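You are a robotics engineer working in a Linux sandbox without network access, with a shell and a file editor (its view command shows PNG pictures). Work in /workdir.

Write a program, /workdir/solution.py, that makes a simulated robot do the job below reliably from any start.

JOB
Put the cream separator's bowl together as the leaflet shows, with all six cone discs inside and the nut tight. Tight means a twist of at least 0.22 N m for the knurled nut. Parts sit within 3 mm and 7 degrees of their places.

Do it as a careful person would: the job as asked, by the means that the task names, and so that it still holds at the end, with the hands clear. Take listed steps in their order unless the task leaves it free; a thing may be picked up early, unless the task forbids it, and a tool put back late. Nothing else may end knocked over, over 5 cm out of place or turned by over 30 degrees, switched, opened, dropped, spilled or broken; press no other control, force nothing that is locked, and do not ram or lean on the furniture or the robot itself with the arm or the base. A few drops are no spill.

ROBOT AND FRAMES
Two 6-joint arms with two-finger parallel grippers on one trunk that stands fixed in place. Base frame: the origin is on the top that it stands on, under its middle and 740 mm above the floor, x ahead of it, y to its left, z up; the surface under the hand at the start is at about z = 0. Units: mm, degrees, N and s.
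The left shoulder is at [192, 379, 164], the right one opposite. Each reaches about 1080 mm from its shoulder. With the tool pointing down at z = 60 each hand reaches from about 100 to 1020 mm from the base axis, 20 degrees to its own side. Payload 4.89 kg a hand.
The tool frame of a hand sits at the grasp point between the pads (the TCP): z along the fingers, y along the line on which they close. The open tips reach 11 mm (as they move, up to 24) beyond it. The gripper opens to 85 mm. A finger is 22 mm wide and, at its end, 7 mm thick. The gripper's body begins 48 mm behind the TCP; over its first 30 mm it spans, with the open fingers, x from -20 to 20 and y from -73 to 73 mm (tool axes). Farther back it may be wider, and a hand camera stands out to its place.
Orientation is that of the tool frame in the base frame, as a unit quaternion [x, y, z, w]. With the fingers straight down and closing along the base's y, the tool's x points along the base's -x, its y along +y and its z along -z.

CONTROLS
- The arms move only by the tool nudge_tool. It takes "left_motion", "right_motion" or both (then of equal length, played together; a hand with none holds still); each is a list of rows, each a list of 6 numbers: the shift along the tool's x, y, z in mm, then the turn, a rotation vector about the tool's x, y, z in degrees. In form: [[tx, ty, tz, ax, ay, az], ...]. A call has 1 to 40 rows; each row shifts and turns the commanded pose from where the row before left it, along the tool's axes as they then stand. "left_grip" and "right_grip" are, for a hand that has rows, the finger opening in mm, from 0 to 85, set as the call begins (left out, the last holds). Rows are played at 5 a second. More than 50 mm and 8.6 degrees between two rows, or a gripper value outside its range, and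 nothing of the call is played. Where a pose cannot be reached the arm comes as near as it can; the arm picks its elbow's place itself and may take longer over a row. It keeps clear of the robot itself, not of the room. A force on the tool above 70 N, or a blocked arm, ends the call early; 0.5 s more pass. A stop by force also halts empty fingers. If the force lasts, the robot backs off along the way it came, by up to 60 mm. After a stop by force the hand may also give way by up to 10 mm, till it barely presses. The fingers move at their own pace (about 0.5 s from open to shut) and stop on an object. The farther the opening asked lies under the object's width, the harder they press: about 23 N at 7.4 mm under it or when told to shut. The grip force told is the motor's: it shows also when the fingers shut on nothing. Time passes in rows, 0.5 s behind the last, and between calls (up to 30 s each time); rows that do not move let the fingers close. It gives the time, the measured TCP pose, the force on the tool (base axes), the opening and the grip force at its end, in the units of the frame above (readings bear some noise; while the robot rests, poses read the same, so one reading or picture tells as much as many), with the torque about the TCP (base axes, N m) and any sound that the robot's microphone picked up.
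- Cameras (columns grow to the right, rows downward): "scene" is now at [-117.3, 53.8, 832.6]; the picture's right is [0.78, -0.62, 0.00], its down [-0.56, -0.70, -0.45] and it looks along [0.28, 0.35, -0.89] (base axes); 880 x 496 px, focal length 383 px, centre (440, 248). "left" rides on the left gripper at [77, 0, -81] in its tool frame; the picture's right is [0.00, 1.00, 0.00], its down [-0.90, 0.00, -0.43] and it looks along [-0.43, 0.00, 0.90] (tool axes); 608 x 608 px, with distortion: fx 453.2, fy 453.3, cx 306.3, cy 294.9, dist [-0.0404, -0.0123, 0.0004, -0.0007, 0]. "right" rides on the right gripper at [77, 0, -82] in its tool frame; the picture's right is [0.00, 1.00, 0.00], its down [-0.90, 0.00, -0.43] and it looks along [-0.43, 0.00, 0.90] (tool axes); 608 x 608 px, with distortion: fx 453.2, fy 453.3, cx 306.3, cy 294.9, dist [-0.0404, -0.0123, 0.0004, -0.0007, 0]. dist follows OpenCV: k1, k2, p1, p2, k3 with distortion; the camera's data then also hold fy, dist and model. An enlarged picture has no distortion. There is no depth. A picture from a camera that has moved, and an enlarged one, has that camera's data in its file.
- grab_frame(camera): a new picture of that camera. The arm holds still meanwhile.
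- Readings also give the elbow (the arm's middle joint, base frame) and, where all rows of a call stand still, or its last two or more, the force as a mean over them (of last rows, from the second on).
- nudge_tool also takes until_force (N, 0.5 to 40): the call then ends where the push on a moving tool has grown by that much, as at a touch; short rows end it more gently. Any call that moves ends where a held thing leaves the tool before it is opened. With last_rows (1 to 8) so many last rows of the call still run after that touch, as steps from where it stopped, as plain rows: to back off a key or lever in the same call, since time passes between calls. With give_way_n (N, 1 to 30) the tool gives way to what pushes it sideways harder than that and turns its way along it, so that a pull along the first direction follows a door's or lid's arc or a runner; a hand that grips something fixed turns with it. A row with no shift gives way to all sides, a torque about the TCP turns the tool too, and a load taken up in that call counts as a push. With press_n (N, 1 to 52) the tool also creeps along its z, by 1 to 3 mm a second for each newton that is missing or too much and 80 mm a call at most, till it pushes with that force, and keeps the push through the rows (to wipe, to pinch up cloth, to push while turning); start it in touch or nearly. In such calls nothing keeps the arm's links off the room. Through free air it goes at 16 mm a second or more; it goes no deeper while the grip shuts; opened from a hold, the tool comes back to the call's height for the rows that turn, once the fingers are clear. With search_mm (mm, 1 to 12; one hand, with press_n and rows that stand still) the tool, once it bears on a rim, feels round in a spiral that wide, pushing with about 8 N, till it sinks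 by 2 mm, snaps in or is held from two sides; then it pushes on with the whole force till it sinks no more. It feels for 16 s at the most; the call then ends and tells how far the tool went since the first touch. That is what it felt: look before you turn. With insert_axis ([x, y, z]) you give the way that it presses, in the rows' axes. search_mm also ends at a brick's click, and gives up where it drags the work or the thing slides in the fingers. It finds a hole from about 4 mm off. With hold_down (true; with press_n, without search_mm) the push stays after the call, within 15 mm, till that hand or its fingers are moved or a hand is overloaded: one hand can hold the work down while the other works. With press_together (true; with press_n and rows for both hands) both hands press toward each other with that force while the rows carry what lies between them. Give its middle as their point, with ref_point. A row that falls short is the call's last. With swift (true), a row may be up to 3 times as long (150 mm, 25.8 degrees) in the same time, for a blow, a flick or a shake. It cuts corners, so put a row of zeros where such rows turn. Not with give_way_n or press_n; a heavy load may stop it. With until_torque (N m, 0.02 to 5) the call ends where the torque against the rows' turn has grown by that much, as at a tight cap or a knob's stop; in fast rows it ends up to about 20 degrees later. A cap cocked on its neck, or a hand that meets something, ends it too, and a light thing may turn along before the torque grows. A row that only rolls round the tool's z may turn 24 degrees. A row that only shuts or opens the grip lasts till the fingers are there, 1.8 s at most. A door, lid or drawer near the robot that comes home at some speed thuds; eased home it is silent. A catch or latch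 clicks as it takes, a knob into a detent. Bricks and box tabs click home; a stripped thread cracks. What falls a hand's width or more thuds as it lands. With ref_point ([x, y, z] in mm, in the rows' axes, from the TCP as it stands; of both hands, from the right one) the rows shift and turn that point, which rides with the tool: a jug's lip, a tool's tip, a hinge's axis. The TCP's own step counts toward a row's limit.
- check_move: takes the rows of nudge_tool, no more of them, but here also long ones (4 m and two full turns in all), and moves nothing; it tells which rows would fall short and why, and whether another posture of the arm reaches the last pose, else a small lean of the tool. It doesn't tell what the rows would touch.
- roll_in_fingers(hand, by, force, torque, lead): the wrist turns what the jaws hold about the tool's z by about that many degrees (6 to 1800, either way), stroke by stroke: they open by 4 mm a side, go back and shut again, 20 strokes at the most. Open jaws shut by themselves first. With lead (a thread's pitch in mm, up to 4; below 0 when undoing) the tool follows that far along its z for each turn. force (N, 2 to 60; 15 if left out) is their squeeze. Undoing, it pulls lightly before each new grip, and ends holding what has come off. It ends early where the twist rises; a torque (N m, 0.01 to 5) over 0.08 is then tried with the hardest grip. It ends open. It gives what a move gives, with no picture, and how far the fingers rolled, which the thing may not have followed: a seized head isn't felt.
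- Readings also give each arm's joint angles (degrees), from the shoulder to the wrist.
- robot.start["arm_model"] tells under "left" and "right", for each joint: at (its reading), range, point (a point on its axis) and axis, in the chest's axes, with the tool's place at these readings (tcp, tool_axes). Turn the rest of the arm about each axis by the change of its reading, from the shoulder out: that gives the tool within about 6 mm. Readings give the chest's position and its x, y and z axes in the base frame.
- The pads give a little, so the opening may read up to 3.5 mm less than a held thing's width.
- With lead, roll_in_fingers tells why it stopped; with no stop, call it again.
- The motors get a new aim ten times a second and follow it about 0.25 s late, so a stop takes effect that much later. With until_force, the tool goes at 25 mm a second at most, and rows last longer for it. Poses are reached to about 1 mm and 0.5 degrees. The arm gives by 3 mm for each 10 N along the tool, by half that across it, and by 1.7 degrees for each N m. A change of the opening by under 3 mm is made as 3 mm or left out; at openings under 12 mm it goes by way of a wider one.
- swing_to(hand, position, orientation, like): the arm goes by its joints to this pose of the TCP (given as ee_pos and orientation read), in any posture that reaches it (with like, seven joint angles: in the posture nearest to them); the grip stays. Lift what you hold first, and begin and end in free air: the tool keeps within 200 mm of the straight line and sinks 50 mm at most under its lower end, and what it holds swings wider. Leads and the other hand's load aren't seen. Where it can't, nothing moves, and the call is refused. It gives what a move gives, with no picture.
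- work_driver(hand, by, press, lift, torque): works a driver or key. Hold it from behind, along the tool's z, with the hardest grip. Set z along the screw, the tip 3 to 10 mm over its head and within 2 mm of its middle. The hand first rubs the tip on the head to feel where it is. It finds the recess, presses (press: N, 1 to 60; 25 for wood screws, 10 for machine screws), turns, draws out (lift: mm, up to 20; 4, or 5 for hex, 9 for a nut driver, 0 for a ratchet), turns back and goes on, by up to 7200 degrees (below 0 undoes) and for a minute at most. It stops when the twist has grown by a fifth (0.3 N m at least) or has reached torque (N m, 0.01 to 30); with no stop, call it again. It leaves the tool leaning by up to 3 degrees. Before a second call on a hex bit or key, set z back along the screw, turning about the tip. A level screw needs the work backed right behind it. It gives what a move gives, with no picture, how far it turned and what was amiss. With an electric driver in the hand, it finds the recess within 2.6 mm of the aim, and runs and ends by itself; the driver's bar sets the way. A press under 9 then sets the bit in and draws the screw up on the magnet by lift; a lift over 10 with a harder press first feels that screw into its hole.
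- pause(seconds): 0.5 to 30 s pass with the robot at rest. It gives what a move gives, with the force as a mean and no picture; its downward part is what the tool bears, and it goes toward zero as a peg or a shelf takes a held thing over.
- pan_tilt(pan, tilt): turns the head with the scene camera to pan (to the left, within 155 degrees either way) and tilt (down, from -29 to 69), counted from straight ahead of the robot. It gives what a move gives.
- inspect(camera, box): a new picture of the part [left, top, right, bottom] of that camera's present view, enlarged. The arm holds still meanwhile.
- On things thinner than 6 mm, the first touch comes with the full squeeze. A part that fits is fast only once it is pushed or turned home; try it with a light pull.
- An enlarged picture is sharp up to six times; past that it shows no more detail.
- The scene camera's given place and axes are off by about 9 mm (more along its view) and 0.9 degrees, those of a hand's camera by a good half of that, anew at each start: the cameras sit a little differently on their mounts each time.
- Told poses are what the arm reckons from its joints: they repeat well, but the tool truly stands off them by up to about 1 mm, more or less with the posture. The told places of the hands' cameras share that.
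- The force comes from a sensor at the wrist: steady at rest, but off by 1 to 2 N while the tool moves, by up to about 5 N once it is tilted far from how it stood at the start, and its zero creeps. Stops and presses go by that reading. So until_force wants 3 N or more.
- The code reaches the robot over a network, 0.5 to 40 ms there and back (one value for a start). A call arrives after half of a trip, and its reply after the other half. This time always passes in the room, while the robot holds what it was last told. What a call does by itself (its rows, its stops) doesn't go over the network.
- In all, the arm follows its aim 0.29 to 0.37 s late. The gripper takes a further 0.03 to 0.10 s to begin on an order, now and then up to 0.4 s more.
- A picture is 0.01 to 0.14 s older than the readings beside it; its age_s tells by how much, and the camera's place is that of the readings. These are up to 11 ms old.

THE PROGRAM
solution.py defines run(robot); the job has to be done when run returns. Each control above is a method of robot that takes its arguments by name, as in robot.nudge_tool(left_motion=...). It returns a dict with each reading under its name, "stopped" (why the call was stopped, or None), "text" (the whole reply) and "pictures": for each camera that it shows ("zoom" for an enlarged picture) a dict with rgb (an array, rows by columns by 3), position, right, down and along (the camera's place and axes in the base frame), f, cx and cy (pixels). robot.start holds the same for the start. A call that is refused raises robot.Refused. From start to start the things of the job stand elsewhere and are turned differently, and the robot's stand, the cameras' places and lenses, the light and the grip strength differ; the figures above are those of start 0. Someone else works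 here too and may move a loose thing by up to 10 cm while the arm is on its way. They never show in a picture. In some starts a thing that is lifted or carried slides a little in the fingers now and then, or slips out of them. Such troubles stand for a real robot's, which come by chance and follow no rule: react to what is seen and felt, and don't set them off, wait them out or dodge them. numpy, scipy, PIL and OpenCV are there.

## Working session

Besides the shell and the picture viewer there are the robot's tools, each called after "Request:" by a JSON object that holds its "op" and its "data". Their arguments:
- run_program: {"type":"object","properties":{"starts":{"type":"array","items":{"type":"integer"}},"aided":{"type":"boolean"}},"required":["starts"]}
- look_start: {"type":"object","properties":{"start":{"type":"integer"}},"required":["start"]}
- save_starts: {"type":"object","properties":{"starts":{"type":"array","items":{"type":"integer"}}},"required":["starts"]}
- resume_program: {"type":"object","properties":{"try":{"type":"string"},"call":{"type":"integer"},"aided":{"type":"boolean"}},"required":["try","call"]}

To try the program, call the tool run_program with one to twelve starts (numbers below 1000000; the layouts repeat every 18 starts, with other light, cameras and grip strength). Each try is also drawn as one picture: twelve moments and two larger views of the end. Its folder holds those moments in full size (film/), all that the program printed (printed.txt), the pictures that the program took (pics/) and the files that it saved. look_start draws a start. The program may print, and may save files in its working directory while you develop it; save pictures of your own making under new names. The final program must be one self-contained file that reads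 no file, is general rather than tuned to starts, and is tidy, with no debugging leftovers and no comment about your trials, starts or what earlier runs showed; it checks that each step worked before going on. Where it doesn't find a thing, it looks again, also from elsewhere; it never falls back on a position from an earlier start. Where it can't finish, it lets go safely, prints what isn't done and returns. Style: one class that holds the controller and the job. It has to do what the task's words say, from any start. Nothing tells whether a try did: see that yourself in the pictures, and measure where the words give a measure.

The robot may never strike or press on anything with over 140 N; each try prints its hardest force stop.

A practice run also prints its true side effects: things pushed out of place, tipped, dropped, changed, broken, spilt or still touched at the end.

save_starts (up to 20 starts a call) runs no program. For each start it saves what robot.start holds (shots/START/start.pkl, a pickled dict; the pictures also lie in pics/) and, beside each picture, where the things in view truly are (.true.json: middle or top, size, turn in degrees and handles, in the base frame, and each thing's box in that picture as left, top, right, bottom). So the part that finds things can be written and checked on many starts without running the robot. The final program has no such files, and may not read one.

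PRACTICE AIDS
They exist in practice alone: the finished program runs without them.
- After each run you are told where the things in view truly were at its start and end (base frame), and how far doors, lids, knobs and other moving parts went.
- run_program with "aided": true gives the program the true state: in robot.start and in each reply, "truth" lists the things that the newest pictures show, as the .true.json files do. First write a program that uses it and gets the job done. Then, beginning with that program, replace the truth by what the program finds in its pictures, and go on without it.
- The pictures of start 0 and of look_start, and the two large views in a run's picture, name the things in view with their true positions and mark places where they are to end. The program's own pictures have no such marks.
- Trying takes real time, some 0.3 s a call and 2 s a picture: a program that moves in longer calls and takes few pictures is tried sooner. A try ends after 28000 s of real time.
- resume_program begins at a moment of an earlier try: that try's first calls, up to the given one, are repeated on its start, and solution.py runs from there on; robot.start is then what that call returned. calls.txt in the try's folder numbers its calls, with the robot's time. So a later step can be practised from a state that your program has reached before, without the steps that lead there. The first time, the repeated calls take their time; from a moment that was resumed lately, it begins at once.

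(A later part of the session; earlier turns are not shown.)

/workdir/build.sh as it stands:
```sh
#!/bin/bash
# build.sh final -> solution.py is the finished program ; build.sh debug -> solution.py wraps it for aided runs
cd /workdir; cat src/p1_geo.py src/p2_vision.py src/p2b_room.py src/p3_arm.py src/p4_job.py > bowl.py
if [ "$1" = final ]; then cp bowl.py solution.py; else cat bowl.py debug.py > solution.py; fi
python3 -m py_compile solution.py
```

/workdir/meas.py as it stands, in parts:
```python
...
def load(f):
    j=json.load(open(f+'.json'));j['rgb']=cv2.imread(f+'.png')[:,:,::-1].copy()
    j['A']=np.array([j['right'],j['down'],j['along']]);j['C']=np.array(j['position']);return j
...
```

```bash
cd /workdir && cat debug.py fake.py allfake.sh; nproc; free -g
```

```text
# ======================================================================= development wrapper (aided runs only)
import time as _time, traceback as _tb
np.set_printoptions(precision=1,suppress=True,linewidth=200)
_TN={'separator bowl base':'base','bowl hood':'hood','knurled nut':'nut'}
_log=open('log.txt','w')
def log(*a): print(*a,file=_log,flush=True)
class Dbg(BowlAssembler):
    n=0;truth=[];npic=0
    def call(s,control,**a):
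        t0=_time.time();r=super().call(control,**a);s.n+=1;dt=_time.time()-t0
        if control in('inspect','grab_frame'): s.truth=r.get('truth') or [];s.npic+=1;log(f"  #{s.n} pic{s.npic} ({dt:.0f}) {a['camera']} {a.get('box') if a['camera']=='scene' else ''}")
        elif control=='nudge_tool':
            h='left' if 'left_motion' in a else 'right'
            log(f"  #{s.n} t{r['time_s']} ({dt:.0f}) {h[0]} rows{len(a[h+'_motion'])}",{k:v for k,v in a.items() if 'motion' not in k and 'grip' not in k} or '',r[h+'_ee_pos'],s.joints(h).round(),'F',r[h+'_force'],'Tz',r[h+'_wrist_torque'][2],'w',r[h+'_gripper_width'],r[h+'_grip_force'],(r['stopped'] or '').replace('stopped in ','').replace('the force on the tool changed by as much as was asked','TOUCH').split('; the commanded')[0][:130],[l[:150] for l in r['text'].split('\n') if not l.startswith(('left','right','chest','head','time_s','stopped','truth'))] or '')
        else: log(f"  #{s.n}",control,a if control!='swing_to' else np.array(a['like']).round(),r['stopped'])
        return r
    def cmp(s,tag,part,pose):
        ts=[t for t in s.truth if _TN.get(t['name'],t['name'])==part.name]
        c=apply(pose,part.height/2*UP)
        if not ts: log(tag,part.name,pose[:3,3],'no truth');return
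        t=min(ts,key=lambda t:np.linalg.norm(c-t['centre']))
        log(tag,part.name,pose[:3,3],f"lean {lean_of(pose):.1f} yaw {yaw_of(pose):.1f} | err",c-t['centre'],'tilt',t['tilt'],f"dyaw {wrap(yaw_of(pose)-t['yaw'],60):.1f}" if part.hexagons and part.name!='base' else '')
    def take_note(s,v):
        super().take_note(v);log('NOTE',' '.join(f'{t.part.name.split()[0][:4]}({t.pose[0,3]:.0f},{t.pose[1,3]:.0f},{t.pose[2,3]:.0f}){t.score:.2f}' for t in s.things),'missing',[p.name for p in s.missing()])
    def locate(s,v,t): super().locate(v,t);s.cmp('LOCATE',t.part,t.pose)
    def measure_load(s,v):
        old=s.load.pose;super().measure_load(v);d=inverse(old)@s.load.pose;s.cmp(f'LOAD moved {d[:3,3]} {turn_of(d)}',s.load.part,v.tool@s.load.pose)
    def measure_bowl(s,v):
        super().measure_bowl(v);s.cmp('BOWL',s.bowl.part,s.bowl.pose)
        for t in s.truth:
            if t['name']=='disc carrier' and 2<=s.done<8: log('   carrier dyaw',round(wrap(yaw_of(s.bowl.pose)-t['yaw'],60),1))
    def calibrate(s,h):
        log('CALIBRATE',h);super().calibrate(h);d=inverse(CAMERA_MOUNT)@s.mounts[h];log('MOUNT',d[:3,3],turn_of(d).round(2).tolist())
    def take(s,h,t): log('TAKE',h,t.part.name,t.pose[:3,3]);super().take(h,t)
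    def plan(s,h,g,shun_other):
        t0=_time.time();p=super().plan(h,g,shun_other)
        if p is None or len(p)>2 or shun_other: log('PLAN',h,shun_other,None if p is None else p.round().astype(int).tolist(),'%.1fs'%(_time.time()-t0))
        return p
    def find_last_part(s,h,part,foot):
        try:
            r=super().find_last_part(h,part,foot);s.cmp(f'SEAT {r[1]} want {foot:.1f}',part,r[0]);return r
        finally: log('ONBOWL',[(t['name'][:9],t['foot_top_z'][0],t['tilt']) for t in s.truth if s.bowl and np.hypot(*(np.array(t['centre'][:2])-s.bowl.pose[:2,3]))<30])
    def do_step(s,*a):
        log(f'STEP {s.done+1} {a[0].name} call {s.n}')
        try: super().do_step(*a)
        except RuntimeError as e: log('TROUBLE',e,'| truth',[(t['name'][:9],t['centre'],t['tilt']) for t in s.truth]);print(f'[call {s.n}]',end=' ');raise
_fit=fit
def fit(view,part,*a,**k):
    p,sup=_fit(view,part,*a,**k);log(f'      fit {part.name} {p[:3,3]} lean {lean_of(p):.1f} sup {sup:.2f} like {likeness(view,part,p,a[2] if len(a)>2 else ()):.2f}');return p,sup
_sm=solve_mount
def solve_mount(*a):
    r=_sm(*a);log('   solve err %.2f'%r[2],r[1]);return r
def run(robot):
    t0=_time.time();d=Dbg(robot)
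    try: d.run()
    except Exception: _tb.print_exc(file=_log);print(_tb.format_exc()[-600:])
    print(f"calls {d.n} pics {d.npic} sim {d.reading['time_s']} real {_time.time()-t0:.0f} cpu {_time.process_time():.0f}");_log.close()
"""kinematic stand-in for the simulator: tests planning only. usage: fake.py seed layout..."""
import sys,pickle,glob,os,time,traceback
os.environ['OMP_NUM_THREADS']=os.environ['OPENBLAS_NUM_THREADS']='1'
exec(compile(''.join(open(f'/workdir/src/{f}.py').read() for f in ('p1_geo','p2_vision','p2b_room','p3_arm','p4_job')),'bowl','exec'))
np.set_printoptions(precision=0,suppress=True,linewidth=200)
TN={'separator bowl base':BASE,'sealing ring':RING,'disc carrier':CARRIER,'cone disc':DISC,'top disc':TOP_DISC,'bowl hood':HOOD,'knurled nut':NUT}
DATA={int(f.split('start')[1].split('/')[0])%18:f for f in glob.glob('/workdir/runs/01[78]_*/data.pkl')}
V=os.environ.get('V')
class Robot:
    class Refused(Exception): pass
    def __init__(s,layout,seed):
        s.d=pickle.load(open(DATA[layout],'rb'));s.rng=np.random.default_rng(seed*100+layout);st=s.d['start'];s.seed=seed
        tr=dict(enumerate(pickle.load(open('/workdir/layouts.pkl','rb'))[layout]))
        s.obj=[Record(part=TN[t['name']],pose=upright((*t['centre'][:2],TN[t['name']].rests[0]),t['yaw'] if TN[t['name']].hexagons else 0)) for t in tr.values() if t['name'] in TN]
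        assert len(s.obj)==12,len(s.obj)
        s.base=next(o for o in s.obj if o.part is BASE);s.on=[]
        s.q={h:np.delete(st[h+'_joint angles'],2) for h in HANDS};s.w={h:85. for h in HANDS};s.held=None;s.head=(0,0);s.t=0;s.calls=0
        s.cmd={h:linkage(h,s.q[h]).tool[0] for h in HANDS};s.start=s.read();s.turned=0;s.events=[];s.moves=list(s.rng.uniform(10,500,2 if seed else 0))
    def read(s,stopped=None):
        r={'stopped':stopped,'head pan, tilt':s.head,'time_s':s.t};s.calls+=1
        for h in HANDS:
            T=linkage(h,s.q[h]).tool[0]
            r.update({h+'_ee_pos':T[:3,3],h+'_orientation':Rotation.from_matrix(T[:3,:3]).as_quat(),h+'_joint angles':np.insert(s.q[h],2,0),h+'_gripper_width':s.w[h],h+'_force':[0,0,-6 if s.held and s.held[1].part is NUT else 0],h+'_wrist_torque':[0,0,.4*(s.w[h]<40)]})
        return r
    def someone(s):
        if not s.moves or s.t<min(s.moves): return
        tools=[linkage(h,s.q[h]).tool[0] for h in HANDS]
        loose=[o for o in s.obj if all(o is not x for x in s.on) and o.part not in(DISC,RING) and all(np.linalg.norm(t[:3,3]-o.pose[:3,3])>230 for t in tools)]
        loose+=[o for o in loose if o is s.base]*2
        if not loose: return
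        s.moves.remove(min(s.moves));o=loose[s.rng.integers(len(loose))];c=s.ctl
        for _ in range(100):
            p=o.pose[:3,3]+s.rng.uniform(50,100)*heading(s.rng.uniform(0,360))
            cyl=[k for x in s.obj if x is not o and all(x is not y for y in s.on) for k in cylinders_round(x.part,x.pose)]+c.fixtures+MAST_FOOT+COLUMN['left']+COLUMN['right']
            if gap_to_cylinders(p[None],cyl)[0]>o.part.radius+12 and gap_to_leaflet(p[None],c.leaflet)[0]>o.part.radius+12 and c.on_bench(p[None],60)[0]:
                d=frame(p-o.pose[:3,3]);s.events.append(f'{o.part.name}{o.pose[:2,3]}->{p[:2]}@{c.done}')
                for x in [o]+(s.on if o is s.base else []): x.pose=d@x.pose
                return
    def pan_tilt(s,pan,tilt): s.head=(pan,tilt);s.t+=1;return s.read()
    def wide(s): return s.d['wide'][HEAD_POSES.index(s.head)]
    def grab_frame(s,camera): return {**s.read(),'pictures':{'scene':s.wide()}}
    def inspect(s,camera,box):
        s.t+=1
        if camera=='scene': w=s.wide();p={**w,'rgb':None,'size':np.array([box[2]-box[0],box[3]-box[1]]),'cx':w['cx']-box[0],'cy':w['cy']-box[1],'head':True}
        else: p=dict(rgb=None,size=np.array([608,608]),f=453.,cx=304,cy=304,head=False,hand=camera)
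        return {**s.read(),'pictures':{'zoom':p}}
    def swing_to(s,hand,position,orientation,like):
        s.q[hand]=np.delete(like,2);s.cmd[hand]=linkage(hand,s.q[hand]).tool[0];s.t+=1.1;s.carry(hand);return s.read()
    def carry(s,h):
        if s.held and s.held[0]==h:
            new=s.cmd[h]@s.held[2]
            if s.held[1] is s.base:
                for x in s.on: x.pose=new@inverse(s.base.pose)@x.pose
            s.held[1].pose=new
    def nudge_tool(s,**a):
        h='left' if 'left_motion' in a else 'right';g=a[h+'_grip'];T=s.cmd[h];s.t+=.5+.2*len(a[h+'_motion']);s.someone()
        if g==0 and s.w[h]>0 and not(s.held and s.held[0]==h):
            near=[o for o in s.obj if all(o is not x for x in s.on[:10]) and apart(o.pose,T)<(50 if o.part is RING else 22) and T[2,3]<o.pose[2,3]+o.part.height+30]
            o=max(near,key=lambda o:o.pose[2,3]) if near else None
            s.w[h]=o.part.width if o else 0.
            if o and all(o is not x for x in s.on): s.held=(h,o,inverse(T)@o.pose)
        elif g>0:
            s.w[h]=g
            if s.held and s.held[0]==h:
                o=s.held[1];s.held=None
                if o is not s.base and apart(o.pose,s.base.pose)<3: o.pose=upright((*s.base.pose[:2,3],STEPS[len(s.on)][1]+10*(o.part is NUT)),yaw_of(o.pose));s.on.append(o)
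                else: o.pose=upright((*o.pose[:2,3],0),yaw_of(o.pose))
        for row in a[h+'_motion']:
            row=np.array(row);assert np.linalg.norm(row[:3])<=50 and np.linalg.norm(row[3:])<=24
            T=T@frame(row[:3],row[3:]);stop=None
            if s.held and s.held[0]==h and 'until_force' in a:
                o=s.held[1];p=T@s.held[2]
                floor=(THREAD_TOP if o.part is NUT else STEPS[len(s.on)][1]) if o is not s.base and apart(p,s.base.pose)<3 else 0
                if p[2,3]<floor: T=raised(T,floor-p[2,3]);stop='touch'
            if 'until_torque' in a:
                s.turned+=row[5];s.on[-1].pose[2,3]=max(91,101-s.turned/180)
                if s.turned>1800: stop='torque'
            q=joints_for(h,T)
            if not np.isfinite(q).all(): s.events.append('UNREACHABLE');stop='short';break
            q[5]=s.q[h][5]+wrap(q[5]-s.q[h][5]);q[3]=s.q[h][3]+wrap(q[3]-s.q[h][3])
            if abs(q-s.q[h]).max()>40: s.events.append(f'JUMP{s.q[h]}{q}')
            if abs(q[5])>172: s.events.append(f'SPIN{q}')
            s.q[h]=q;s.cmd[h]=T;s.carry(h)
            if stop: break
        if V: print('   ',h[0],len(a[h+'_motion']),s.cmd[h][:3,3],s.q[h],s.w[h])
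        return s.read(stop)
real_make_view=make_view
def make_view(p,pose=None,tool=None,opening=None):
    if p['rgb'] is not None: return real_make_view(p)
    if pose is None: pose=np.eye(4);pose[:3]=np.c_[p['right'],p['down'],p['along'],p['position']]
    return Record(size=p['size'],pose=pose,f=p['f'],centre=np.array([p['cx'],p['cy']]),tool=tool,opening=opening,head=p['head'],hand=p.get('hand'))
def real(part):
    if any(part is b for b in BOWLS) or part.name=='base': return [R.base]
    return [o for o in R.obj if o.part is part]
def visible(view,part,pose,share=.6):
    pts=apply(pose,part.radius*heading(np.arange(0,360,30)))
    ok=in_sight(view,pts,[]) & ~R.ctl.hidden(view.pose[:3,3],pts+10*UP,HANDS if view.head else [OTHER[view.hand]])
    return ok.mean()>share
def detect(view,parts):
    out=[]
    for part in parts:
        for o in real(part):
            ext=np.vstack([part.radius*heading(np.arange(0,360,45)),part.height*UP])
            if all(o is not x for x in R.on) and o.pose[2,3]<30 and in_picture(view,apply(o.pose,ext)).all() and visible(view,part,o.pose):
                out.append(Record(part=part,pose=frame(R.err if view.head else (0,0,0))@o.pose,score=.8+.1*(not view.head)))
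    return out
def fit(view,part,guess,spread,others=(),pivot=None):
    o=min(real(part),key=lambda o:np.linalg.norm(o.pose[:3,3]-guess[:3,3]))
    return (o.pose.copy(),.9) if apart(o.pose,guess)<spread[0]+4 else (guess,.2)
def likeness(view,part,pose,others=()):
    o=min(real(part),key=lambda o:np.linalg.norm(o.pose[:3,3]-pose[:3,3]))
    return .9 if np.linalg.norm(o.pose[:3,3]-pose[:3,3])<1 and visible(view,part,pose,.35) else .1
class Ctl(BowlAssembler):
    def survey(s):
        f=f'/tmp/survey{L}.pkl'
        if not os.path.exists(f):
            super().survey();pickle.dump((s.sides,s.leaflet,[Record(size=v.size,pose=v.pose,f=v.f,centre=v.centre) for v in s.head_views]),open(f,'wb'))
        s.sides,s.leaflet,s.head_views=pickle.load(open(f,'rb'))
    def take(s,h,t):
        s.log.append(h[0].upper()+':'+t.part.name.split()[0][:4]);V and print('TAKE',h,t.part.name,t.pose[:3,3]);super().take(h,t)
    def put_down(s,h,sites): a=s.tool(h);super().put_down(h,sites);s.log.append(f'{a[:2,3]}->{s.things[-1].pose[:2,3]}')
    def plan(s,h,g,shun_other):
        p=super().plan(h,g,shun_other)
        if V: print('PLAN',h,shun_other,s.joints(h),g,None if p is None else len(p))
        return p
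    def look_from_elsewhere(s,*a): s.log.append('?');return super().look_from_elsewhere(*a)
if __name__=='__main__':
  seed=int(sys.argv[1])
  for L in (map(int,sys.argv[2:]) if sys.argv[2:] else range(18)):
    R=Robot(L,seed);R.err=np.r_[R.rng.normal(0,9,2),0];c=R.ctl=Ctl(R);c.log=[];t0=time.time()
    try: c.run()
    except Exception: traceback.print_exc()
    print(f'== L{L} seed{seed} done {c.done} sim {R.t:.0f} calls {R.calls} cpu {time.time()-t0:.0f}',' '.join(c.log),R.events,flush=True)
#!/bin/bash
cd /workdir; (for s in "$@"; do python3 fake.py $s 0 1 2 3 4 5 6 7 8; done > /tmp/f0.txt 2>&1 & for s in "$@"; do python3 fake.py $s 9 10 11 12 13 14 15 16 17; done > /tmp/f1.txt 2>&1; wait); cat /tmp/f0.txt /tmp/f1.txt | grep -v "^The bowl is\|^Not done" | uniq -c | sed 's/^ *//; s/cone/c/g' | cut -c1-260
2
               total        used        free      shared  buff/cache   available
Mem:               3           0           3           0           0           3
Swap:              0           0           0
```

```bash
cd /workdir && ./build.sh debug && echo built && python3 - <<'E'
import pickle
L=pickle.load(open('layouts.pkl','rb'))
for k in range(18):
    print(k,' '.join(f"{t['name'].split()[-1][:4]}({t['centre'][0]:.0f},{t['centre'][1]:.0f})" for t in L[k] if t['name'] in ('separator bowl base','sealing ring','disc carrier','cone disc','top disc','bowl hood','knurled nut')))
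E
```

```text
built
0 base(309,484) disc(345,382) disc(413,450) disc(481,518) disc(413,314) disc(481,382) disc(549,450) carr(134,245) disc(259,308) ring(247,120) hood(52,127) nut(170,46)
1 base(323,203) disc(345,382) disc(413,450) disc(481,518) disc(413,314) disc(481,382) disc(549,450) carr(255,295) disc(135,248) ring(247,120) hood(239,-40) nut(103,57)
2 base(108,95) disc(224,164) disc(224,260) disc(224,356) disc(320,164) disc(320,260) disc(320,356) carr(343,71) disc(169,-68) ring(340,-90) hood(323,-244) nut(226,63)
3 base(238,136) disc(224,264) disc(320,264) disc(320,360) disc(320,456) carr(101,195) disc(179,-138) ring(340,10) hood(358,-210) nut(81,104) disc(224,360) disc(224,456)
4 base(140,316) disc(345,382) disc(413,450) disc(481,518) disc(413,314) disc(481,382) disc(549,450) carr(352,157) disc(129,10) ring(247,118) hood(81,112) nut(297,205)
5 base(342,220) disc(345,382) disc(413,450) disc(481,518) disc(413,314) disc(481,382) disc(549,450) carr(163,175) disc(79,281) ring(247,120) hood(112,57) nut(199,-31)
6 base(311,245) disc(345,382) disc(413,450) disc(481,518) disc(413,314) disc(481,382) disc(549,450) carr(191,380) disc(82,257) ring(247,120) hood(186,17) nut(6,177)
7 base(282,254) disc(345,382) disc(413,450) disc(481,518) disc(413,314) disc(481,382) disc(549,450) disc(115,169) ring(247,120) hood(135,9) nut(20,88) carr(161,336)
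8 disc(345,382) disc(413,450) disc(481,518) disc(413,314) disc(481,382) disc(549,450) disc(-26,193) ring(247,120) hood(118,227) nut(278,246) carr(282,492) base(200,370)
9 base(341,196) disc(345,382) disc(413,450) disc(481,518) disc(413,314) disc(481,382) disc(549,450) carr(114,157) disc(15,216) ring(247,120) hood(223,301) nut(101,49)
10 base(273,19) disc(224,164) disc(224,260) disc(320,164) disc(320,260) disc(320,356) carr(184,-111) disc(139,37) ring(340,-90) hood(372,-333) nut(282,-205) disc(224,356)
11 base(310,240) disc(345,382) disc(413,450) disc(481,518) disc(413,314) disc(481,382) disc(549,450) carr(188,310) disc(133,76) ring(247,120) hood(257,-69) nut(164,225)
12 base(290,284) disc(345,382) disc(413,450) disc(481,518) disc(413,314) disc(481,382) disc(549,450) carr(141,253) disc(349,175) ring(247,120) hood(161,-13) nut(10,250)
13 base(171,162) disc(224,264) disc(224,360) disc(320,264) disc(320,360) carr(317,148) disc(178,51) ring(340,10) hood(299,-203) nut(218,-46) disc(320,456) disc(224,456)
14 base(315,231) disc(345,382) disc(413,450) disc(481,518) disc(413,314) disc(481,382) disc(549,450) carr(206,402) ring(247,120) hood(230,-44) nut(20,258) disc(80,270)
15 base(324,227) disc(345,382) disc(413,450) disc(481,518) disc(413,314) disc(481,382) disc(549,450) carr(466,212) disc(264,-12) ring(247,120) hood(193,296) nut(122,234)
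16 disc(345,382) disc(413,450) disc(481,518) disc(413,314) disc(481,382) disc(549,450) carr(152,313) disc(289,287) ring(247,120) hood(181,-74) nut(15,278) base(232,420)
17 base(157,283) disc(310,346) disc(378,414) disc(445,482) disc(378,279) disc(445,346) disc(513,414) carr(248,217) disc(101,137) ring(212,85) hood(131,-62) nut(-26,105)
```

Request:
{"op": "run_program", "data": {"starts": [198,199,200,202,208,211], "aided": true}}

```text
start 198: the program ran to its end; ended at 875 s after 535 calls; force stops 0; side effects: none; picture: runs/025_start198/film.png
truly, at the start (base frame, mm): separator bowl base middle [309.0, 484.0, 52.0], turned 132.0 degrees; cone disc middle [345.0, 382.0, 36.0], turned -135.0 degrees; cone disc middle [413.0, 450.0, 36.0], turned -124.0 degrees; cone disc middle [481.0, 518.0, 36.0], turned -113.0 degrees; cone disc middle [413.0, 314.0, 36.0], turned -102.0 degrees; cone disc middle [481.0, 382.0, 36.0], turned -91.0 degrees; cone disc middle [549.0, 450.0, 36.0], turned -80.0 degrees; disc carrier middle [134.0, 245.0, 25.0], turned -168.0 degrees; top disc middle [259.0, 308.0, 17.0], turned 35.0 degrees; sealing ring middle [247.0, 120.0, 17.0], turned -135.0 degrees; bowl hood middle [52.0, 127.0, 36.0], turned -164.0 degrees; knurled nut middle [170.0, 46.0, 8.0], turned -113.0 degrees; leaflet middle [534.0, 48.0, 133.0], turned -150.0 degrees
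truly, at the end (base frame, mm): separator bowl base middle [306.0, 485.0, 52.0], turned 62.0 degrees; cone disc middle [305.0, 486.0, 39.0], turned -144.0 degrees; cone disc middle [306.0, 486.0, 55.0], turned -84.0 degrees; sealing ring middle [306.0, 485.0, 16.0], turned 109.0 degrees; bowl hood middle [306.0, 485.0, 55.0], turned -69.0 degrees; knurled nut middle [306.0, 485.0, 98.0], turned -16.0 degrees; leaflet middle [534.0, 48.0, 133.0], turned -150.0 degrees
[call 281] Step 11: the nut did not come tight.
[call 339] Step 11: the nut did not come tight.
[call 399] Step 11: the nut did not come tight.
[call 455] Step 11: the nut did not come tight.
[call 509] Step 11: the nut did not come tight.
The bowl is together and the nut is tight.
calls 535 pics 62 sim 874.8 real 2472 cpu 71

start 199: the program ran to its end; ended at 480 s after 242 calls; force stops 0; side effects: none; picture: runs/025_start199/film.png
truly, at the start (base frame, mm): separator bowl base middle [323.0, 203.0, 52.0], turned 59.0 degrees; cone disc middle [345.0, 382.0, 36.0], turned -135.0 degrees; cone disc middle [413.0, 450.0, 36.0], turned -124.0 degrees; cone disc middle [481.0, 518.0, 36.0], turned -113.0 degrees; cone disc middle [413.0, 314.0, 36.0], turned -102.0 degrees; cone disc middle [481.0, 382.0, 36.0], turned -91.0 degrees; cone disc middle [549.0, 450.0, 36.0], turned -80.0 degrees; disc carrier middle [255.0, 295.0, 25.0], turned -175.0 degrees; top disc middle [135.0, 248.0, 17.0], turned 105.0 degrees; sealing ring middle [247.0, 120.0, 17.0], turned -135.0 degrees; bowl hood middle [239.0, -40.0, 36.0], turned -52.0 degrees; knurled nut middle [103.0, 57.0, 8.0], turned 106.0 degrees; leaflet middle [603.0, 153.0, 133.0], turned -153.0 degrees
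truly, at the end (base frame, mm): separator bowl base middle [325.0, 202.0, 52.0], turned 23.0 degrees; cone disc middle [325.0, 202.0, 47.0], turned 158.0 degrees; cone disc middle [325.0, 202.0, 55.0], turned -141.0 degrees; cone disc middle [324.0, 202.0, 35.0], turned -20.0 degrees; cone disc middle [324.0, 202.0, 39.0], turned 158.0 degrees; cone disc middle [325.0, 202.0, 51.0], turned 158.0 degrees; sealing ring middle [324.0, 203.0, 16.0], turned 77.0 degrees; bowl hood middle [324.0, 202.0, 55.0], turned -148.0 degrees; knurled nut middle [325.0, 202.0, 98.0], turned 101.0 degrees; leaflet middle [603.0, 153.0, 133.0], turned -153.0 degrees
The bowl is together and the nut is tight.
calls 242 pics 48 sim 479.7 real 1031 cpu 47

start 200: the program ran to its end; ended at 801 s after 467 calls; force stops 0; side effects: none; picture: runs/025_start200/film.png
truly, at the start (base frame, mm): separator bowl base middle [108.0, 95.0, 52.0], turned 65.0 degrees; cone disc middle [224.0, 164.0, 36.0], turned -90.0 degrees; cone disc middle [224.0, 260.0, 36.0], turned -79.0 degrees; cone disc middle [320.0, 164.0, 36.0], turned -57.0 degrees; cone disc middle [320.0, 260.0, 36.0], turned -46.0 degrees; cone disc middle [320.0, 356.0, 36.0], turned -35.0 degrees; disc carrier middle [343.0, 71.0, 25.0], turned 174.0 degrees; top disc middle [169.0, -68.0, 17.0], turned 176.0 degrees; sealing ring middle [340.0, -90.0, 17.0], turned -90.0 degrees; bowl hood middle [323.0, -244.0, 36.0], turned -3.0 degrees; knurled nut middle [226.0, 63.0, 8.0], turned -47.0 degrees; leaflet middle [588.0, 76.0, 133.0], turned -77.0 degrees
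truly, at the end (base frame, mm): separator bowl base middle [108.0, 95.0, 52.0], turned -3.0 degrees; cone disc middle [109.0, 94.0, 51.0], turned -54.0 degrees; sealing ring middle [108.0, 95.0, 16.0], turned -4.0 degrees; bowl hood middle [108.0, 95.0, 55.0], turned -43.0 degrees; knurled nut middle [108.0, 95.0, 98.0], turned -39.0 degrees
[call 70] Step 3: the cone disc stuck 11 mm above its place.
[call 275] Step 11: the nut did not come tight.
[call 328] Step 11: the nut did not come tight.
[call 381] Step 11: the nut did not come tight.
[call 437] Step 11: the nut did not come tight.
The bowl is together and the nut is tight.
calls 467 pics 59 sim 801.2 real 2237 cpu 71

start 202: the program ran to its end; ended at 1151 s after 601 calls; force stops 1, the hardest at 74 N; side effects: none; picture: runs/025_start202/film.png
truly, at the start (base frame, mm): cone disc middle [345.0, 382.0, 36.0], turned -135.0 degrees; cone disc middle [413.0, 450.0, 36.0], turned -124.0 degrees; cone disc middle [413.0, 314.0, 36.0], turned -102.0 degrees; cone disc middle [481.0, 382.0, 36.0], turned -91.0 degrees; cone disc middle [549.0, 450.0, 36.0], turned -80.0 degrees; disc carrier middle [352.0, 157.0, 25.0], turned -45.0 degrees; top disc middle [129.0, 10.0, 17.0], turned 152.0 degrees; sealing ring middle [247.0, 118.0, 17.0], turned -133.0 degrees; bowl hood middle [81.0, 112.0, 36.0], turned 111.0 degrees; knurled nut middle [297.0, 205.0, 8.0], turned 75.0 degrees; leaflet middle [554.0, 81.0, 133.0], turned -125.0 degrees
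truly, at the end (base frame, mm): separator bowl base middle [194.0, -66.0, 52.0], turned 50.0 degrees; cone disc middle [194.0, -67.0, 43.0], turned -160.0 degrees; sealing ring middle [193.0, -67.0, 16.0], turned 80.0 degrees; bowl hood middle [194.0, -66.0, 55.0], turned -169.0 degrees; knurled nut middle [194.0, -66.0, 98.0], turned -121.0 degrees; leaflet middle [554.0, 81.0, 133.0], turned -125.0 degrees
[call 31] Step 1: the views of the nut do not agree.
[call 47] Step 1: the views of the nut do not agree.
[call 93] Step 2: no clear way for the left hand.
[call 118] Step 2: the disc carrier stuck 62 mm above its place.
[call 119] Step 2: no clear way for the left hand.
[call 124] Step 2: the disc carrier stuck 78 mm above its place.
[call 137] Step 2: the fingers shut on 0 mm, not on the disc carrier.
[call 141] Step 2: the disc carrier is no longer where it was seen.
[call 149] Step 2: no clear way for the left hand.
[call 154] Step 2: the disc carrier stuck 78 mm above its place.
[call 396] Step 11: the nut did not come tight.
[call 454] Step 11: the fingers missed the nut.
[call 469] Step 11: the fingers missed the nut.
[call 482] Step 11: the fingers missed the nut.
[call 495] Step 11: the fingers missed the nut.
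[call 509] Step 11: the fingers missed the nut.
The bowl is together and the nut is tight.
calls 601 pics 104 sim 1151.1 real 2364 cpu 142

start 208: the program ran to its end; ended at 1350 s after 882 calls; force stops 0; side effects: none; picture: runs/025_start208/film.png
truly, at the start (base frame, mm): separator bowl base middle [273.0, 19.0, 52.0], turned 5.0 degrees; cone disc middle [224.0, 164.0, 36.0], turned -90.0 degrees; cone disc middle [224.0, 260.0, 36.0], turned -79.0 degrees; cone disc middle [320.0, 164.0, 36.0], turned -57.0 degrees; cone disc middle [320.0, 260.0, 36.0], turned -46.0 degrees; cone disc middle [320.0, 356.0, 36.0], turned -35.0 degrees; disc carrier middle [184.0, -111.0, 25.0], turned 48.0 degrees; top disc middle [139.0, 37.0, 17.0], turned -113.0 degrees; sealing ring middle [340.0, -90.0, 17.0], turned -90.0 degrees; bowl hood middle [372.0, -333.0, 36.0], turned 42.0 degrees; knurled nut middle [282.0, -205.0, 8.0], turned 55.0 degrees; leaflet middle [575.0, 122.0, 133.0], turned -76.0 degrees
truly, at the end (base frame, mm): separator bowl base middle [265.0, 20.0, 52.0], turned -179.0 degrees; sealing ring middle [266.0, 19.0, 16.0], turned -165.0 degrees; bowl hood middle [265.0, 20.0, 55.0], turned -12.0 degrees; knurled nut middle [265.0, 20.0, 98.0], turned -14.0 degrees; leaflet middle [575.0, 122.0, 133.0], turned -76.0 degrees
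[call 49] Step 2: the disc carrier slipped out of the fingers.
[call 283] Step 11: the nut did not come tight.
[call 341] Step 11: the nut did not come tight.
[call 399] Step 11: the nut did not come tight.
[call 458] Step 11: the nut did not come tight.
[call 513] Step 11: the nut did not come tight.
[call 571] Step 11: the nut did not come tight.
[call 632] Step 11: the nut did not come tight.
[call 694] Step 11: the nut did not come tight.
[call 752] Step 11: the nut did not come tight.
[call 809] Step 11: the nut did not come tight.
[call 866] Step 11: the nut did not come tight.
[call 880] Step 11: the fingers missed the nut.
Not done: nut
calls 882 pics 69 sim 1350.2 real 4432 cpu 89

start 211: the program ran to its end; ended at 480 s after 220 calls; force stops 0; side effects: none; picture: runs/025_start211/film.png
truly, at the start (base frame, mm): separator bowl base middle [171.0, 162.0, 52.0], turned 162.0 degrees; cone disc middle [224.0, 264.0, 36.0], turned -90.0 degrees; cone disc middle [224.0, 360.0, 36.0], turned -79.0 degrees; cone disc middle [320.0, 264.0, 36.0], turned -57.0 degrees; cone disc middle [320.0, 360.0, 36.0], turned -46.0 degrees; cone disc middle [320.0, 456.0, 36.0], turned -35.0 degrees; disc carrier middle [317.0, 148.0, 25.0], turned -91.0 degrees; top disc middle [178.0, 51.0, 17.0], turned 86.0 degrees; sealing ring middle [340.0, 10.0, 17.0], turned -90.0 degrees; bowl hood middle [299.0, -203.0, 36.0], turned -28.0 degrees; knurled nut middle [218.0, -46.0, 8.0], turned -87.0 degrees; leaflet middle [572.0, 283.0, 133.0], turned -83.0 degrees
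truly, at the end (base frame, mm): separator bowl base middle [171.0, 162.0, 52.0], turned 162.0 degrees; cone disc middle [171.0, 162.0, 35.0], turned 15.0 degrees; cone disc middle [171.0, 162.0, 47.0], turned -106.0 degrees; cone disc middle [170.0, 162.0, 51.0], turned -166.0 degrees; cone disc middle [171.0, 162.0, 39.0], turned -44.0 degrees; cone disc middle [171.0, 162.0, 43.0], turned -44.0 degrees; cone disc middle [74.0, 275.0, 10.0], turned 138.0 degrees; disc carrier middle [170.0, 162.0, 49.0], turned -45.0 degrees; top disc middle [178.0, 51.0, 17.0], turned 86.0 degrees; sealing ring middle [171.0, 162.0, 17.0], turned -133.0 degrees; bowl hood middle [299.0, -203.0, 36.0], turned -28.0 degrees; knurled nut middle [218.0, -46.0, 8.0], turned -87.0 degrees; leaflet middle [572.0, 283.0, 133.0], turned -83.0 degrees
[call 162] Step 8: the cone disc stuck 6 mm above its place.
[call 167] Step 8: the cone disc stuck 6 mm above its place.
[call 172] Step 8: the cone disc stuck 6 mm above its place.
[call 177] Step 8: the cone disc stuck 6 mm above its place.
[call 203] Step 8: the cone disc is not on the spindle.
[call 213] Step 8: neither hand can get at the cone disc.
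[call 214] Step 8: neither hand can get at the cone disc.
[call 215] Step 8: neither hand can get at the cone disc.
[call 216] Step 8: neither hand can get at the cone disc.
[call 217] Step 8: neither hand can get at the cone disc.
[call 218] Step 8: neither hand can get at the cone disc.
[call 219] Step 8: neither hand can get at the cone disc.
Not done: cone disc, top disc, hood, nut
calls 220 pics 63 sim 479.9 real 681 cpu 95
```

```bash
cd /workdir && grep -n "STEP 11" runs/025_start198/log.txt | head -2; awk '/STEP 11/{c++} c==1' runs/025_start198/log.txt | cut -c1-230 | tail -62
```

```text
412:STEP 11 nut call 178
541:STEP 11 nut call 284
  #224 t452.4 (1) l rows2  [308.5, 484.2, 122.4] [-46. -35. 147. 112.  90. 150.] F [0.7, 0.1, -0.8] Tz -0.01 w 46.0 0.0  
  #225 t454.1 (13) l rows2  [308.7, 483.8, 122.3] [-46. -35. 147. 112.  90. 150.] F [-1.0, -4.0, 0.5] Tz -0.01 w 33.5 22.9  
  #226 t460.9 (48) l rows21 {'until_torque': 0.12} [308.1, 484.0, 120.9] [ -46.  -35.  147.  112.   90. -150.] F [-3.4, 1.4, 0.6] Tz 0.04 w 33.5 23.1  
  #227 t462.1 (3) l rows2  [308.2, 483.9, 120.9] [ -46.  -35.  147.  112.   90. -150.] F [0.8, 0.3, -0.2] Tz 0.01 w 46.0 0.1  
  #228 t462.9 (1) l rows1  [308.2, 483.9, 120.9] [ -46.  -35.  147.  112.   90. -150.] F [0.5, 0.1, 0.0] Tz 0.01 w 46.0 0.1  
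  #229 t466.3 (3) l rows14  [309.1, 484.9, 120.6] [-46. -35. 147. 113.  90. 150.] F [0.5, -0.1, 0.0] Tz 0.0 w 46.0 0.0  
  #230 t467.3 (1) l rows2  [309.1, 484.9, 120.5] [-46. -35. 147. 113.  90. 150.] F [0.8, -0.6, -0.1] Tz 0.01 w 46.0 0.1  
  #231 t469.1 (11) l rows2  [309.1, 484.9, 120.6] [-46. -35. 147. 113.  90. 150.] F [0.7, -0.1, 0.1] Tz 0.02 w 33.5 23.3  
  #232 t473.9 (32) l rows21 {'until_torque': 0.12} [309.5, 483.8, 118.9] [ -46.  -34.  148.  113.   90. -150.] F [2.6, -2.3, -0.5] Tz 0.03 w 33.5 22.8  
  #233 t475.1 (4) l rows2  [308.6, 484.3, 118.9] [ -46.  -35.  148.  113.   90. -150.] F [0.6, -0.2, -0.4] Tz 0.0 w 46.0 0.1  
  #234 t475.9 (1) l rows1  [308.5, 484.3, 118.9] [ -46.  -35.  148.  113.   90. -150.] F [0.5, -0.6, -0.4] Tz 0.0 w 46.0 0.1  
  #235 t479.3 (3) l rows14  [308.7, 484.4, 118.6] [-46. -35. 148. 113.  90. 150.] F [0.5, -0.2, 0.0] Tz -0.01 w 46.0 0.0  
  #236 t480.3 (1) l rows2  [308.7, 484.4, 118.6] [-46. -35. 148. 113.  90. 150.] F [0.3, 0.2, -0.1] Tz -0.01 w 46.0 0.2  
  #237 t481.5 (8) l rows2  [308.4, 483.6, 118.5] [-46. -35. 148. 113.  90. 150.] F [-0.4, -3.4, -0.9] Tz 0.0 w 31.2 22.8  
  #238 t487.8 (50) l rows21 {'until_torque': 0.12} [308.8, 484.1, 116.9] [ -46.  -34.  148.  113.   90. -105.] F [-0.5, -0.7, 0.0] Tz -0.14 w 31.2 23.1 row 19 (left hand): the torque grew by the amount asked 
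  #239 t489.0 (3) l rows2  [308.8, 484.1, 116.9] [ -46.  -34.  148.  113.   90. -104.] F [0.3, 0.0, 0.3] Tz -0.01 w 46.0 0.0  
  #240 t489.8 (1) l rows1  [308.6, 484.2, 122.4] [ -46.  -35.  147.  112.   90. -104.] F [-0.1, -0.5, -0.3] Tz -0.01 w 46.0 0.0  
  #241 t492.8 (2) l rows12  [308.3, 484.3, 122.0] [-46. -35. 147. 112.  90. 151.] F [0.4, -0.3, -0.2] Tz 0.0 w 46.0 0.0  
  #242 t493.8 (1) l rows2  [308.4, 484.3, 122.0] [-46. -35. 147. 112.  90. 150.] F [0.5, -0.2, -0.3] Tz 0.0 w 46.0 0.1  
  #243 t495.0 (5) l rows2  [308.4, 484.0, 122.0] [-46. -35. 147. 112.  90. 150.] F [1.2, -1.5, 0.0] Tz 0.0 w 33.5 23.2  
  #244 t497.0 (10) l rows7 {'press_n': 16} [309.6, 484.3, 115.4] [-46. -34. 148. 114.  90. 138.] F [0.9, -4.9, 11.1] Tz 0.09 w 34.1 22.7  
  #245 t498.7 (5) l rows2  [309.6, 484.3, 115.4] [-46. -34. 148. 114.  90. 138.] F [0.3, -0.3, 0.4] Tz 0.0 w 46.3 0.0  
  #246 t499.5 (1) l rows1  [308.6, 484.4, 122.3] [-46. -35. 147. 112.  90. 138.] F [0.8, -0.1, -0.5] Tz 0.0 w 46.3 0.1  
  #247 t500.3 (1) l rows1  [308.6, 484.5, 122.2] [-46. -35. 147. 112.  90. 150.] F [0.2, -0.1, -0.4] Tz -0.01 w 46.3 0.0  
  #248 t501.3 (1) l rows2  [308.6, 484.5, 122.2] [-46. -35. 147. 112.  90. 150.] F [0.4, 0.0, -0.6] Tz -0.01 w 46.3 0.1  
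  #249 t502.5 (6) l rows2  [308.6, 484.2, 122.3] [-46. -35. 147. 112.  90. 150.] F [0.4, -1.6, -0.5] Tz 0.01 w 33.5 22.8  
  #250 t504.5 (13) l rows7 {'press_n': 16} [309.8, 484.7, 115.6] [-46. -34. 148. 114.  90. 138.] F [1.4, -5.1, 11.3] Tz 0.1 w 34.1 23.0  
  #251 t506.1 (6) l rows2  [309.8, 484.6, 115.5] [-46. -34. 148. 114.  90. 138.] F [0.6, -0.4, -0.5] Tz 0.0 w 46.3 0.1  
  #252 t506.9 (1) l rows1  [309.1, 484.9, 121.3] [-46. -34. 147. 112.  90. 138.] F [0.4, 0.0, -0.5] Tz 0.01 w 46.3 0.0  
  #253 t507.7 (1) l rows1  [309.1, 484.9, 121.4] [-46. -35. 147. 113.  90. 150.] F [-0.4, -0.2, -0.5] Tz 0.0 w 46.3 0.1  
  #254 t508.7 (1) l rows2  [309.1, 485.0, 121.9] [-46. -35. 147. 112.  90. 150.] F [0.1, -0.4, -0.5] Tz -0.01 w 46.3 0.0  
  #255 t509.9 (6) l rows2  [309.2, 484.7, 121.9] [-46. -35. 147. 112.  90. 150.] F [0.1, -0.4, -0.3] Tz 0.03 w 33.3 23.3  
  #256 t511.9 (14) l rows7 {'press_n': 18} [310.1, 484.5, 113.8] [-46. -34. 148. 114.  90. 138.] F [0.7, -5.1, 14.1] Tz 0.15 w 34.1 22.4  
  #257 t513.5 (7) l rows2  [310.1, 484.5, 113.8] [-46. -34. 148. 114.  90. 138.] F [0.6, 0.1, 0.0] Tz -0.01 w 46.3 0.1  
  #258 t514.3 (1) l rows1  [309.0, 484.8, 121.4] [-46. -35. 147. 112.  90. 138.] F [0.0, -0.3, -0.2] Tz 0.0 w 46.3 0.1  
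  #259 t515.1 (1) l rows1  [309.0, 484.8, 121.3] [-46. -35. 147. 112.  90. 150.] F [1.1, -0.4, -0.3] Tz 0.0 w 46.3 0.1  
  #260 t516.1 (1) l rows2  [309.0, 484.8, 121.3] [-46. -35. 147. 112.  90. 150.] F [0.9, -0.7, -0.2] Tz 0.0 w 46.3 0.0  
  #261 t517.9 (9) l rows2  [308.9, 484.6, 121.5] [-46. -35. 147. 112.  90. 150.] F [0.5, 0.1, 0.5] Tz 0.06 w 32.8 22.8  
  #262 t519.9 (14) l rows7 {'press_n': 18} [309.8, 484.7, 113.7] [-46. -34. 148. 114.  90. 139.] F [-0.4, -5.3, 14.9] Tz 0.17 w 34.1 22.9  
  #263 t521.5 (9) l rows2  [309.8, 484.6, 113.7] [-46. -34. 148. 114.  90. 139.] F [0.2, 0.1, 0.6] Tz 0.0 w 46.3 0.1  
  #264 t522.3 (1) l rows1  [308.7, 484.7, 121.8] [-46. -35. 147. 112.  90. 138.] F [0.3, -0.2, 0.2] Tz -0.03 w 46.3 0.1  
  #265 t523.1 (1) l rows1  [309.2, 484.6, 122.0] [-46. -35. 147. 112.  90. 150.] F [0.8, -0.8, -0.2] Tz 0.0 w 46.3 0.0  
  #266 t524.1 (1) l rows2  [309.2, 484.6, 122.0] [-46. -35. 147. 112.  90. 150.] F [0.5, -0.4, -0.1] Tz 0.0 w 46.3 0.1  
  #267 t525.9 (10) l rows2  [309.2, 484.8, 122.1] [-46. -35. 147. 112.  90. 150.] F [0.1, -0.3, 0.4] Tz 0.02 w 32.5 22.5  
  #268 t527.9 (13) l rows7 {'press_n': 20} [310.1, 484.6, 114.1] [-46. -34. 148. 114.  90. 139.] F [0.7, -2.9, 15.7] Tz 0.22 w 33.5 22.9  
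  #269 t529.5 (6) l rows2  [310.1, 484.6, 114.1] [-46. -34. 148. 114.  90. 139.] F [0.4, -0.1, -0.5] Tz 0.0 w 46.0 0.1  
  #270 t530.3 (1) l rows1  [309.1, 484.8, 120.3] [-46. -35. 148. 113.  90. 138.] F [0.3, -0.1, -0.6] Tz -0.02 w 46.0 0.1  
  #271 t531.1 (1) l rows1  [309.1, 484.9, 121.2] [-46. -35. 147. 112.  90. 150.] F [-0.4, -0.1, -0.4] Tz 0.0 w 46.0 0.1  
  #272 t532.1 (1) l rows2  [309.1, 484.8, 120.7] [-46. -35. 147. 113.  90. 150.] F [0.1, 0.0, -0.6] Tz 0.01 w 46.0 0.1  
  #273 t532.9 (1) l rows1  [308.7, 484.2, 121.9] [-46. -35. 147. 112.  90. 150.] F [0.2, -0.2, -0.3] Tz 0.0 w 46.0 0.0  
  #274 t534.7 (11) l rows2  [308.7, 484.4, 122.1] [-46. -35. 147. 112.  90. 150.] F [0.1, -0.4, -0.1] Tz 0.08 w 31.7 22.7  
  #275 t536.7 (16) l rows7 {'press_n': 20} [309.6, 484.8, 114.1] [-46. -34. 148. 114.  90. 138.] F [0.9, -2.9, 16.0] Tz 0.13 w 32.8 23.1  
  #276 t538.3 (11) l rows2  [309.6, 484.8, 114.0] [-46. -34. 148. 114.  90. 138.] F [0.2, 0.0, 0.1] Tz 0.01 w 46.3 0.0  
  #277 t539.1 (1) l rows1  [308.4, 484.6, 121.4] [-46. -35. 147. 112.  90. 138.] F [-0.4, 0.7, -0.2] Tz 0.0 w 46.3 0.1  
  #278 t539.9 (1) l rows1  [309.3, 484.4, 121.4] [-46. -35. 147. 112.  90. 150.] F [0.3, 0.1, -0.4] Tz 0.01 w 46.3 0.0  
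  #279 t540.9 (1) l rows2  [309.3, 484.4, 121.4] [-46. -35. 147. 112.  90. 150.] F [0.2, -0.1, -0.3] Tz 0.0 w 46.3 0.0  
  #280 t542.3 (8) l rows2  [309.0, 484.4, 121.7] [-46. -35. 147. 113.  90. 150.] F [1.1, 2.1, 0.0] Tz -0.11 w 32.0 22.5  
  #281 t544.3 (15) l rows7 {'press_n': 22} [309.6, 484.5, 114.1] [-46. -34. 148. 114.  90. 139.] F [-4.0, -3.6, 19.4] Tz 0.28 w 31.7 22.4  
TROUBLE the nut did not come tight | truth [('separator', [309.0, 485.0, 52.0], 0), ('cone disc', [309.0, 485.0, 35.0], 0), ('cone disc', [309.0, 485.0, 43.0], 0), ('cone disc', [309.0, 485.0, 39.0], 0), ('cone disc', [309.0, 485.
  #282 t545.9 (9) l rows2  [309.5, 484.5, 114.1] [-46. -34. 148. 114.  90. 139.] F [0.1, -0.5, 0.1] Tz -0.01 w 44.5 0.1  
  #283 t547.1 (1) l rows3  [308.7, 483.9, 188.3] [-46. -39. 138.  99.  90. 138.] F [0.4, 0.1, -0.3] Tz 0.01 w 44.5 0.0  
  #284 t547.9 (1) l rows1  [309.3, 484.9, 190.5] [-46. -39. 138.  99.  90. 138.] F [0.4, -0.2, -0.4] Tz 0.0 w 44.5 0.1  
```

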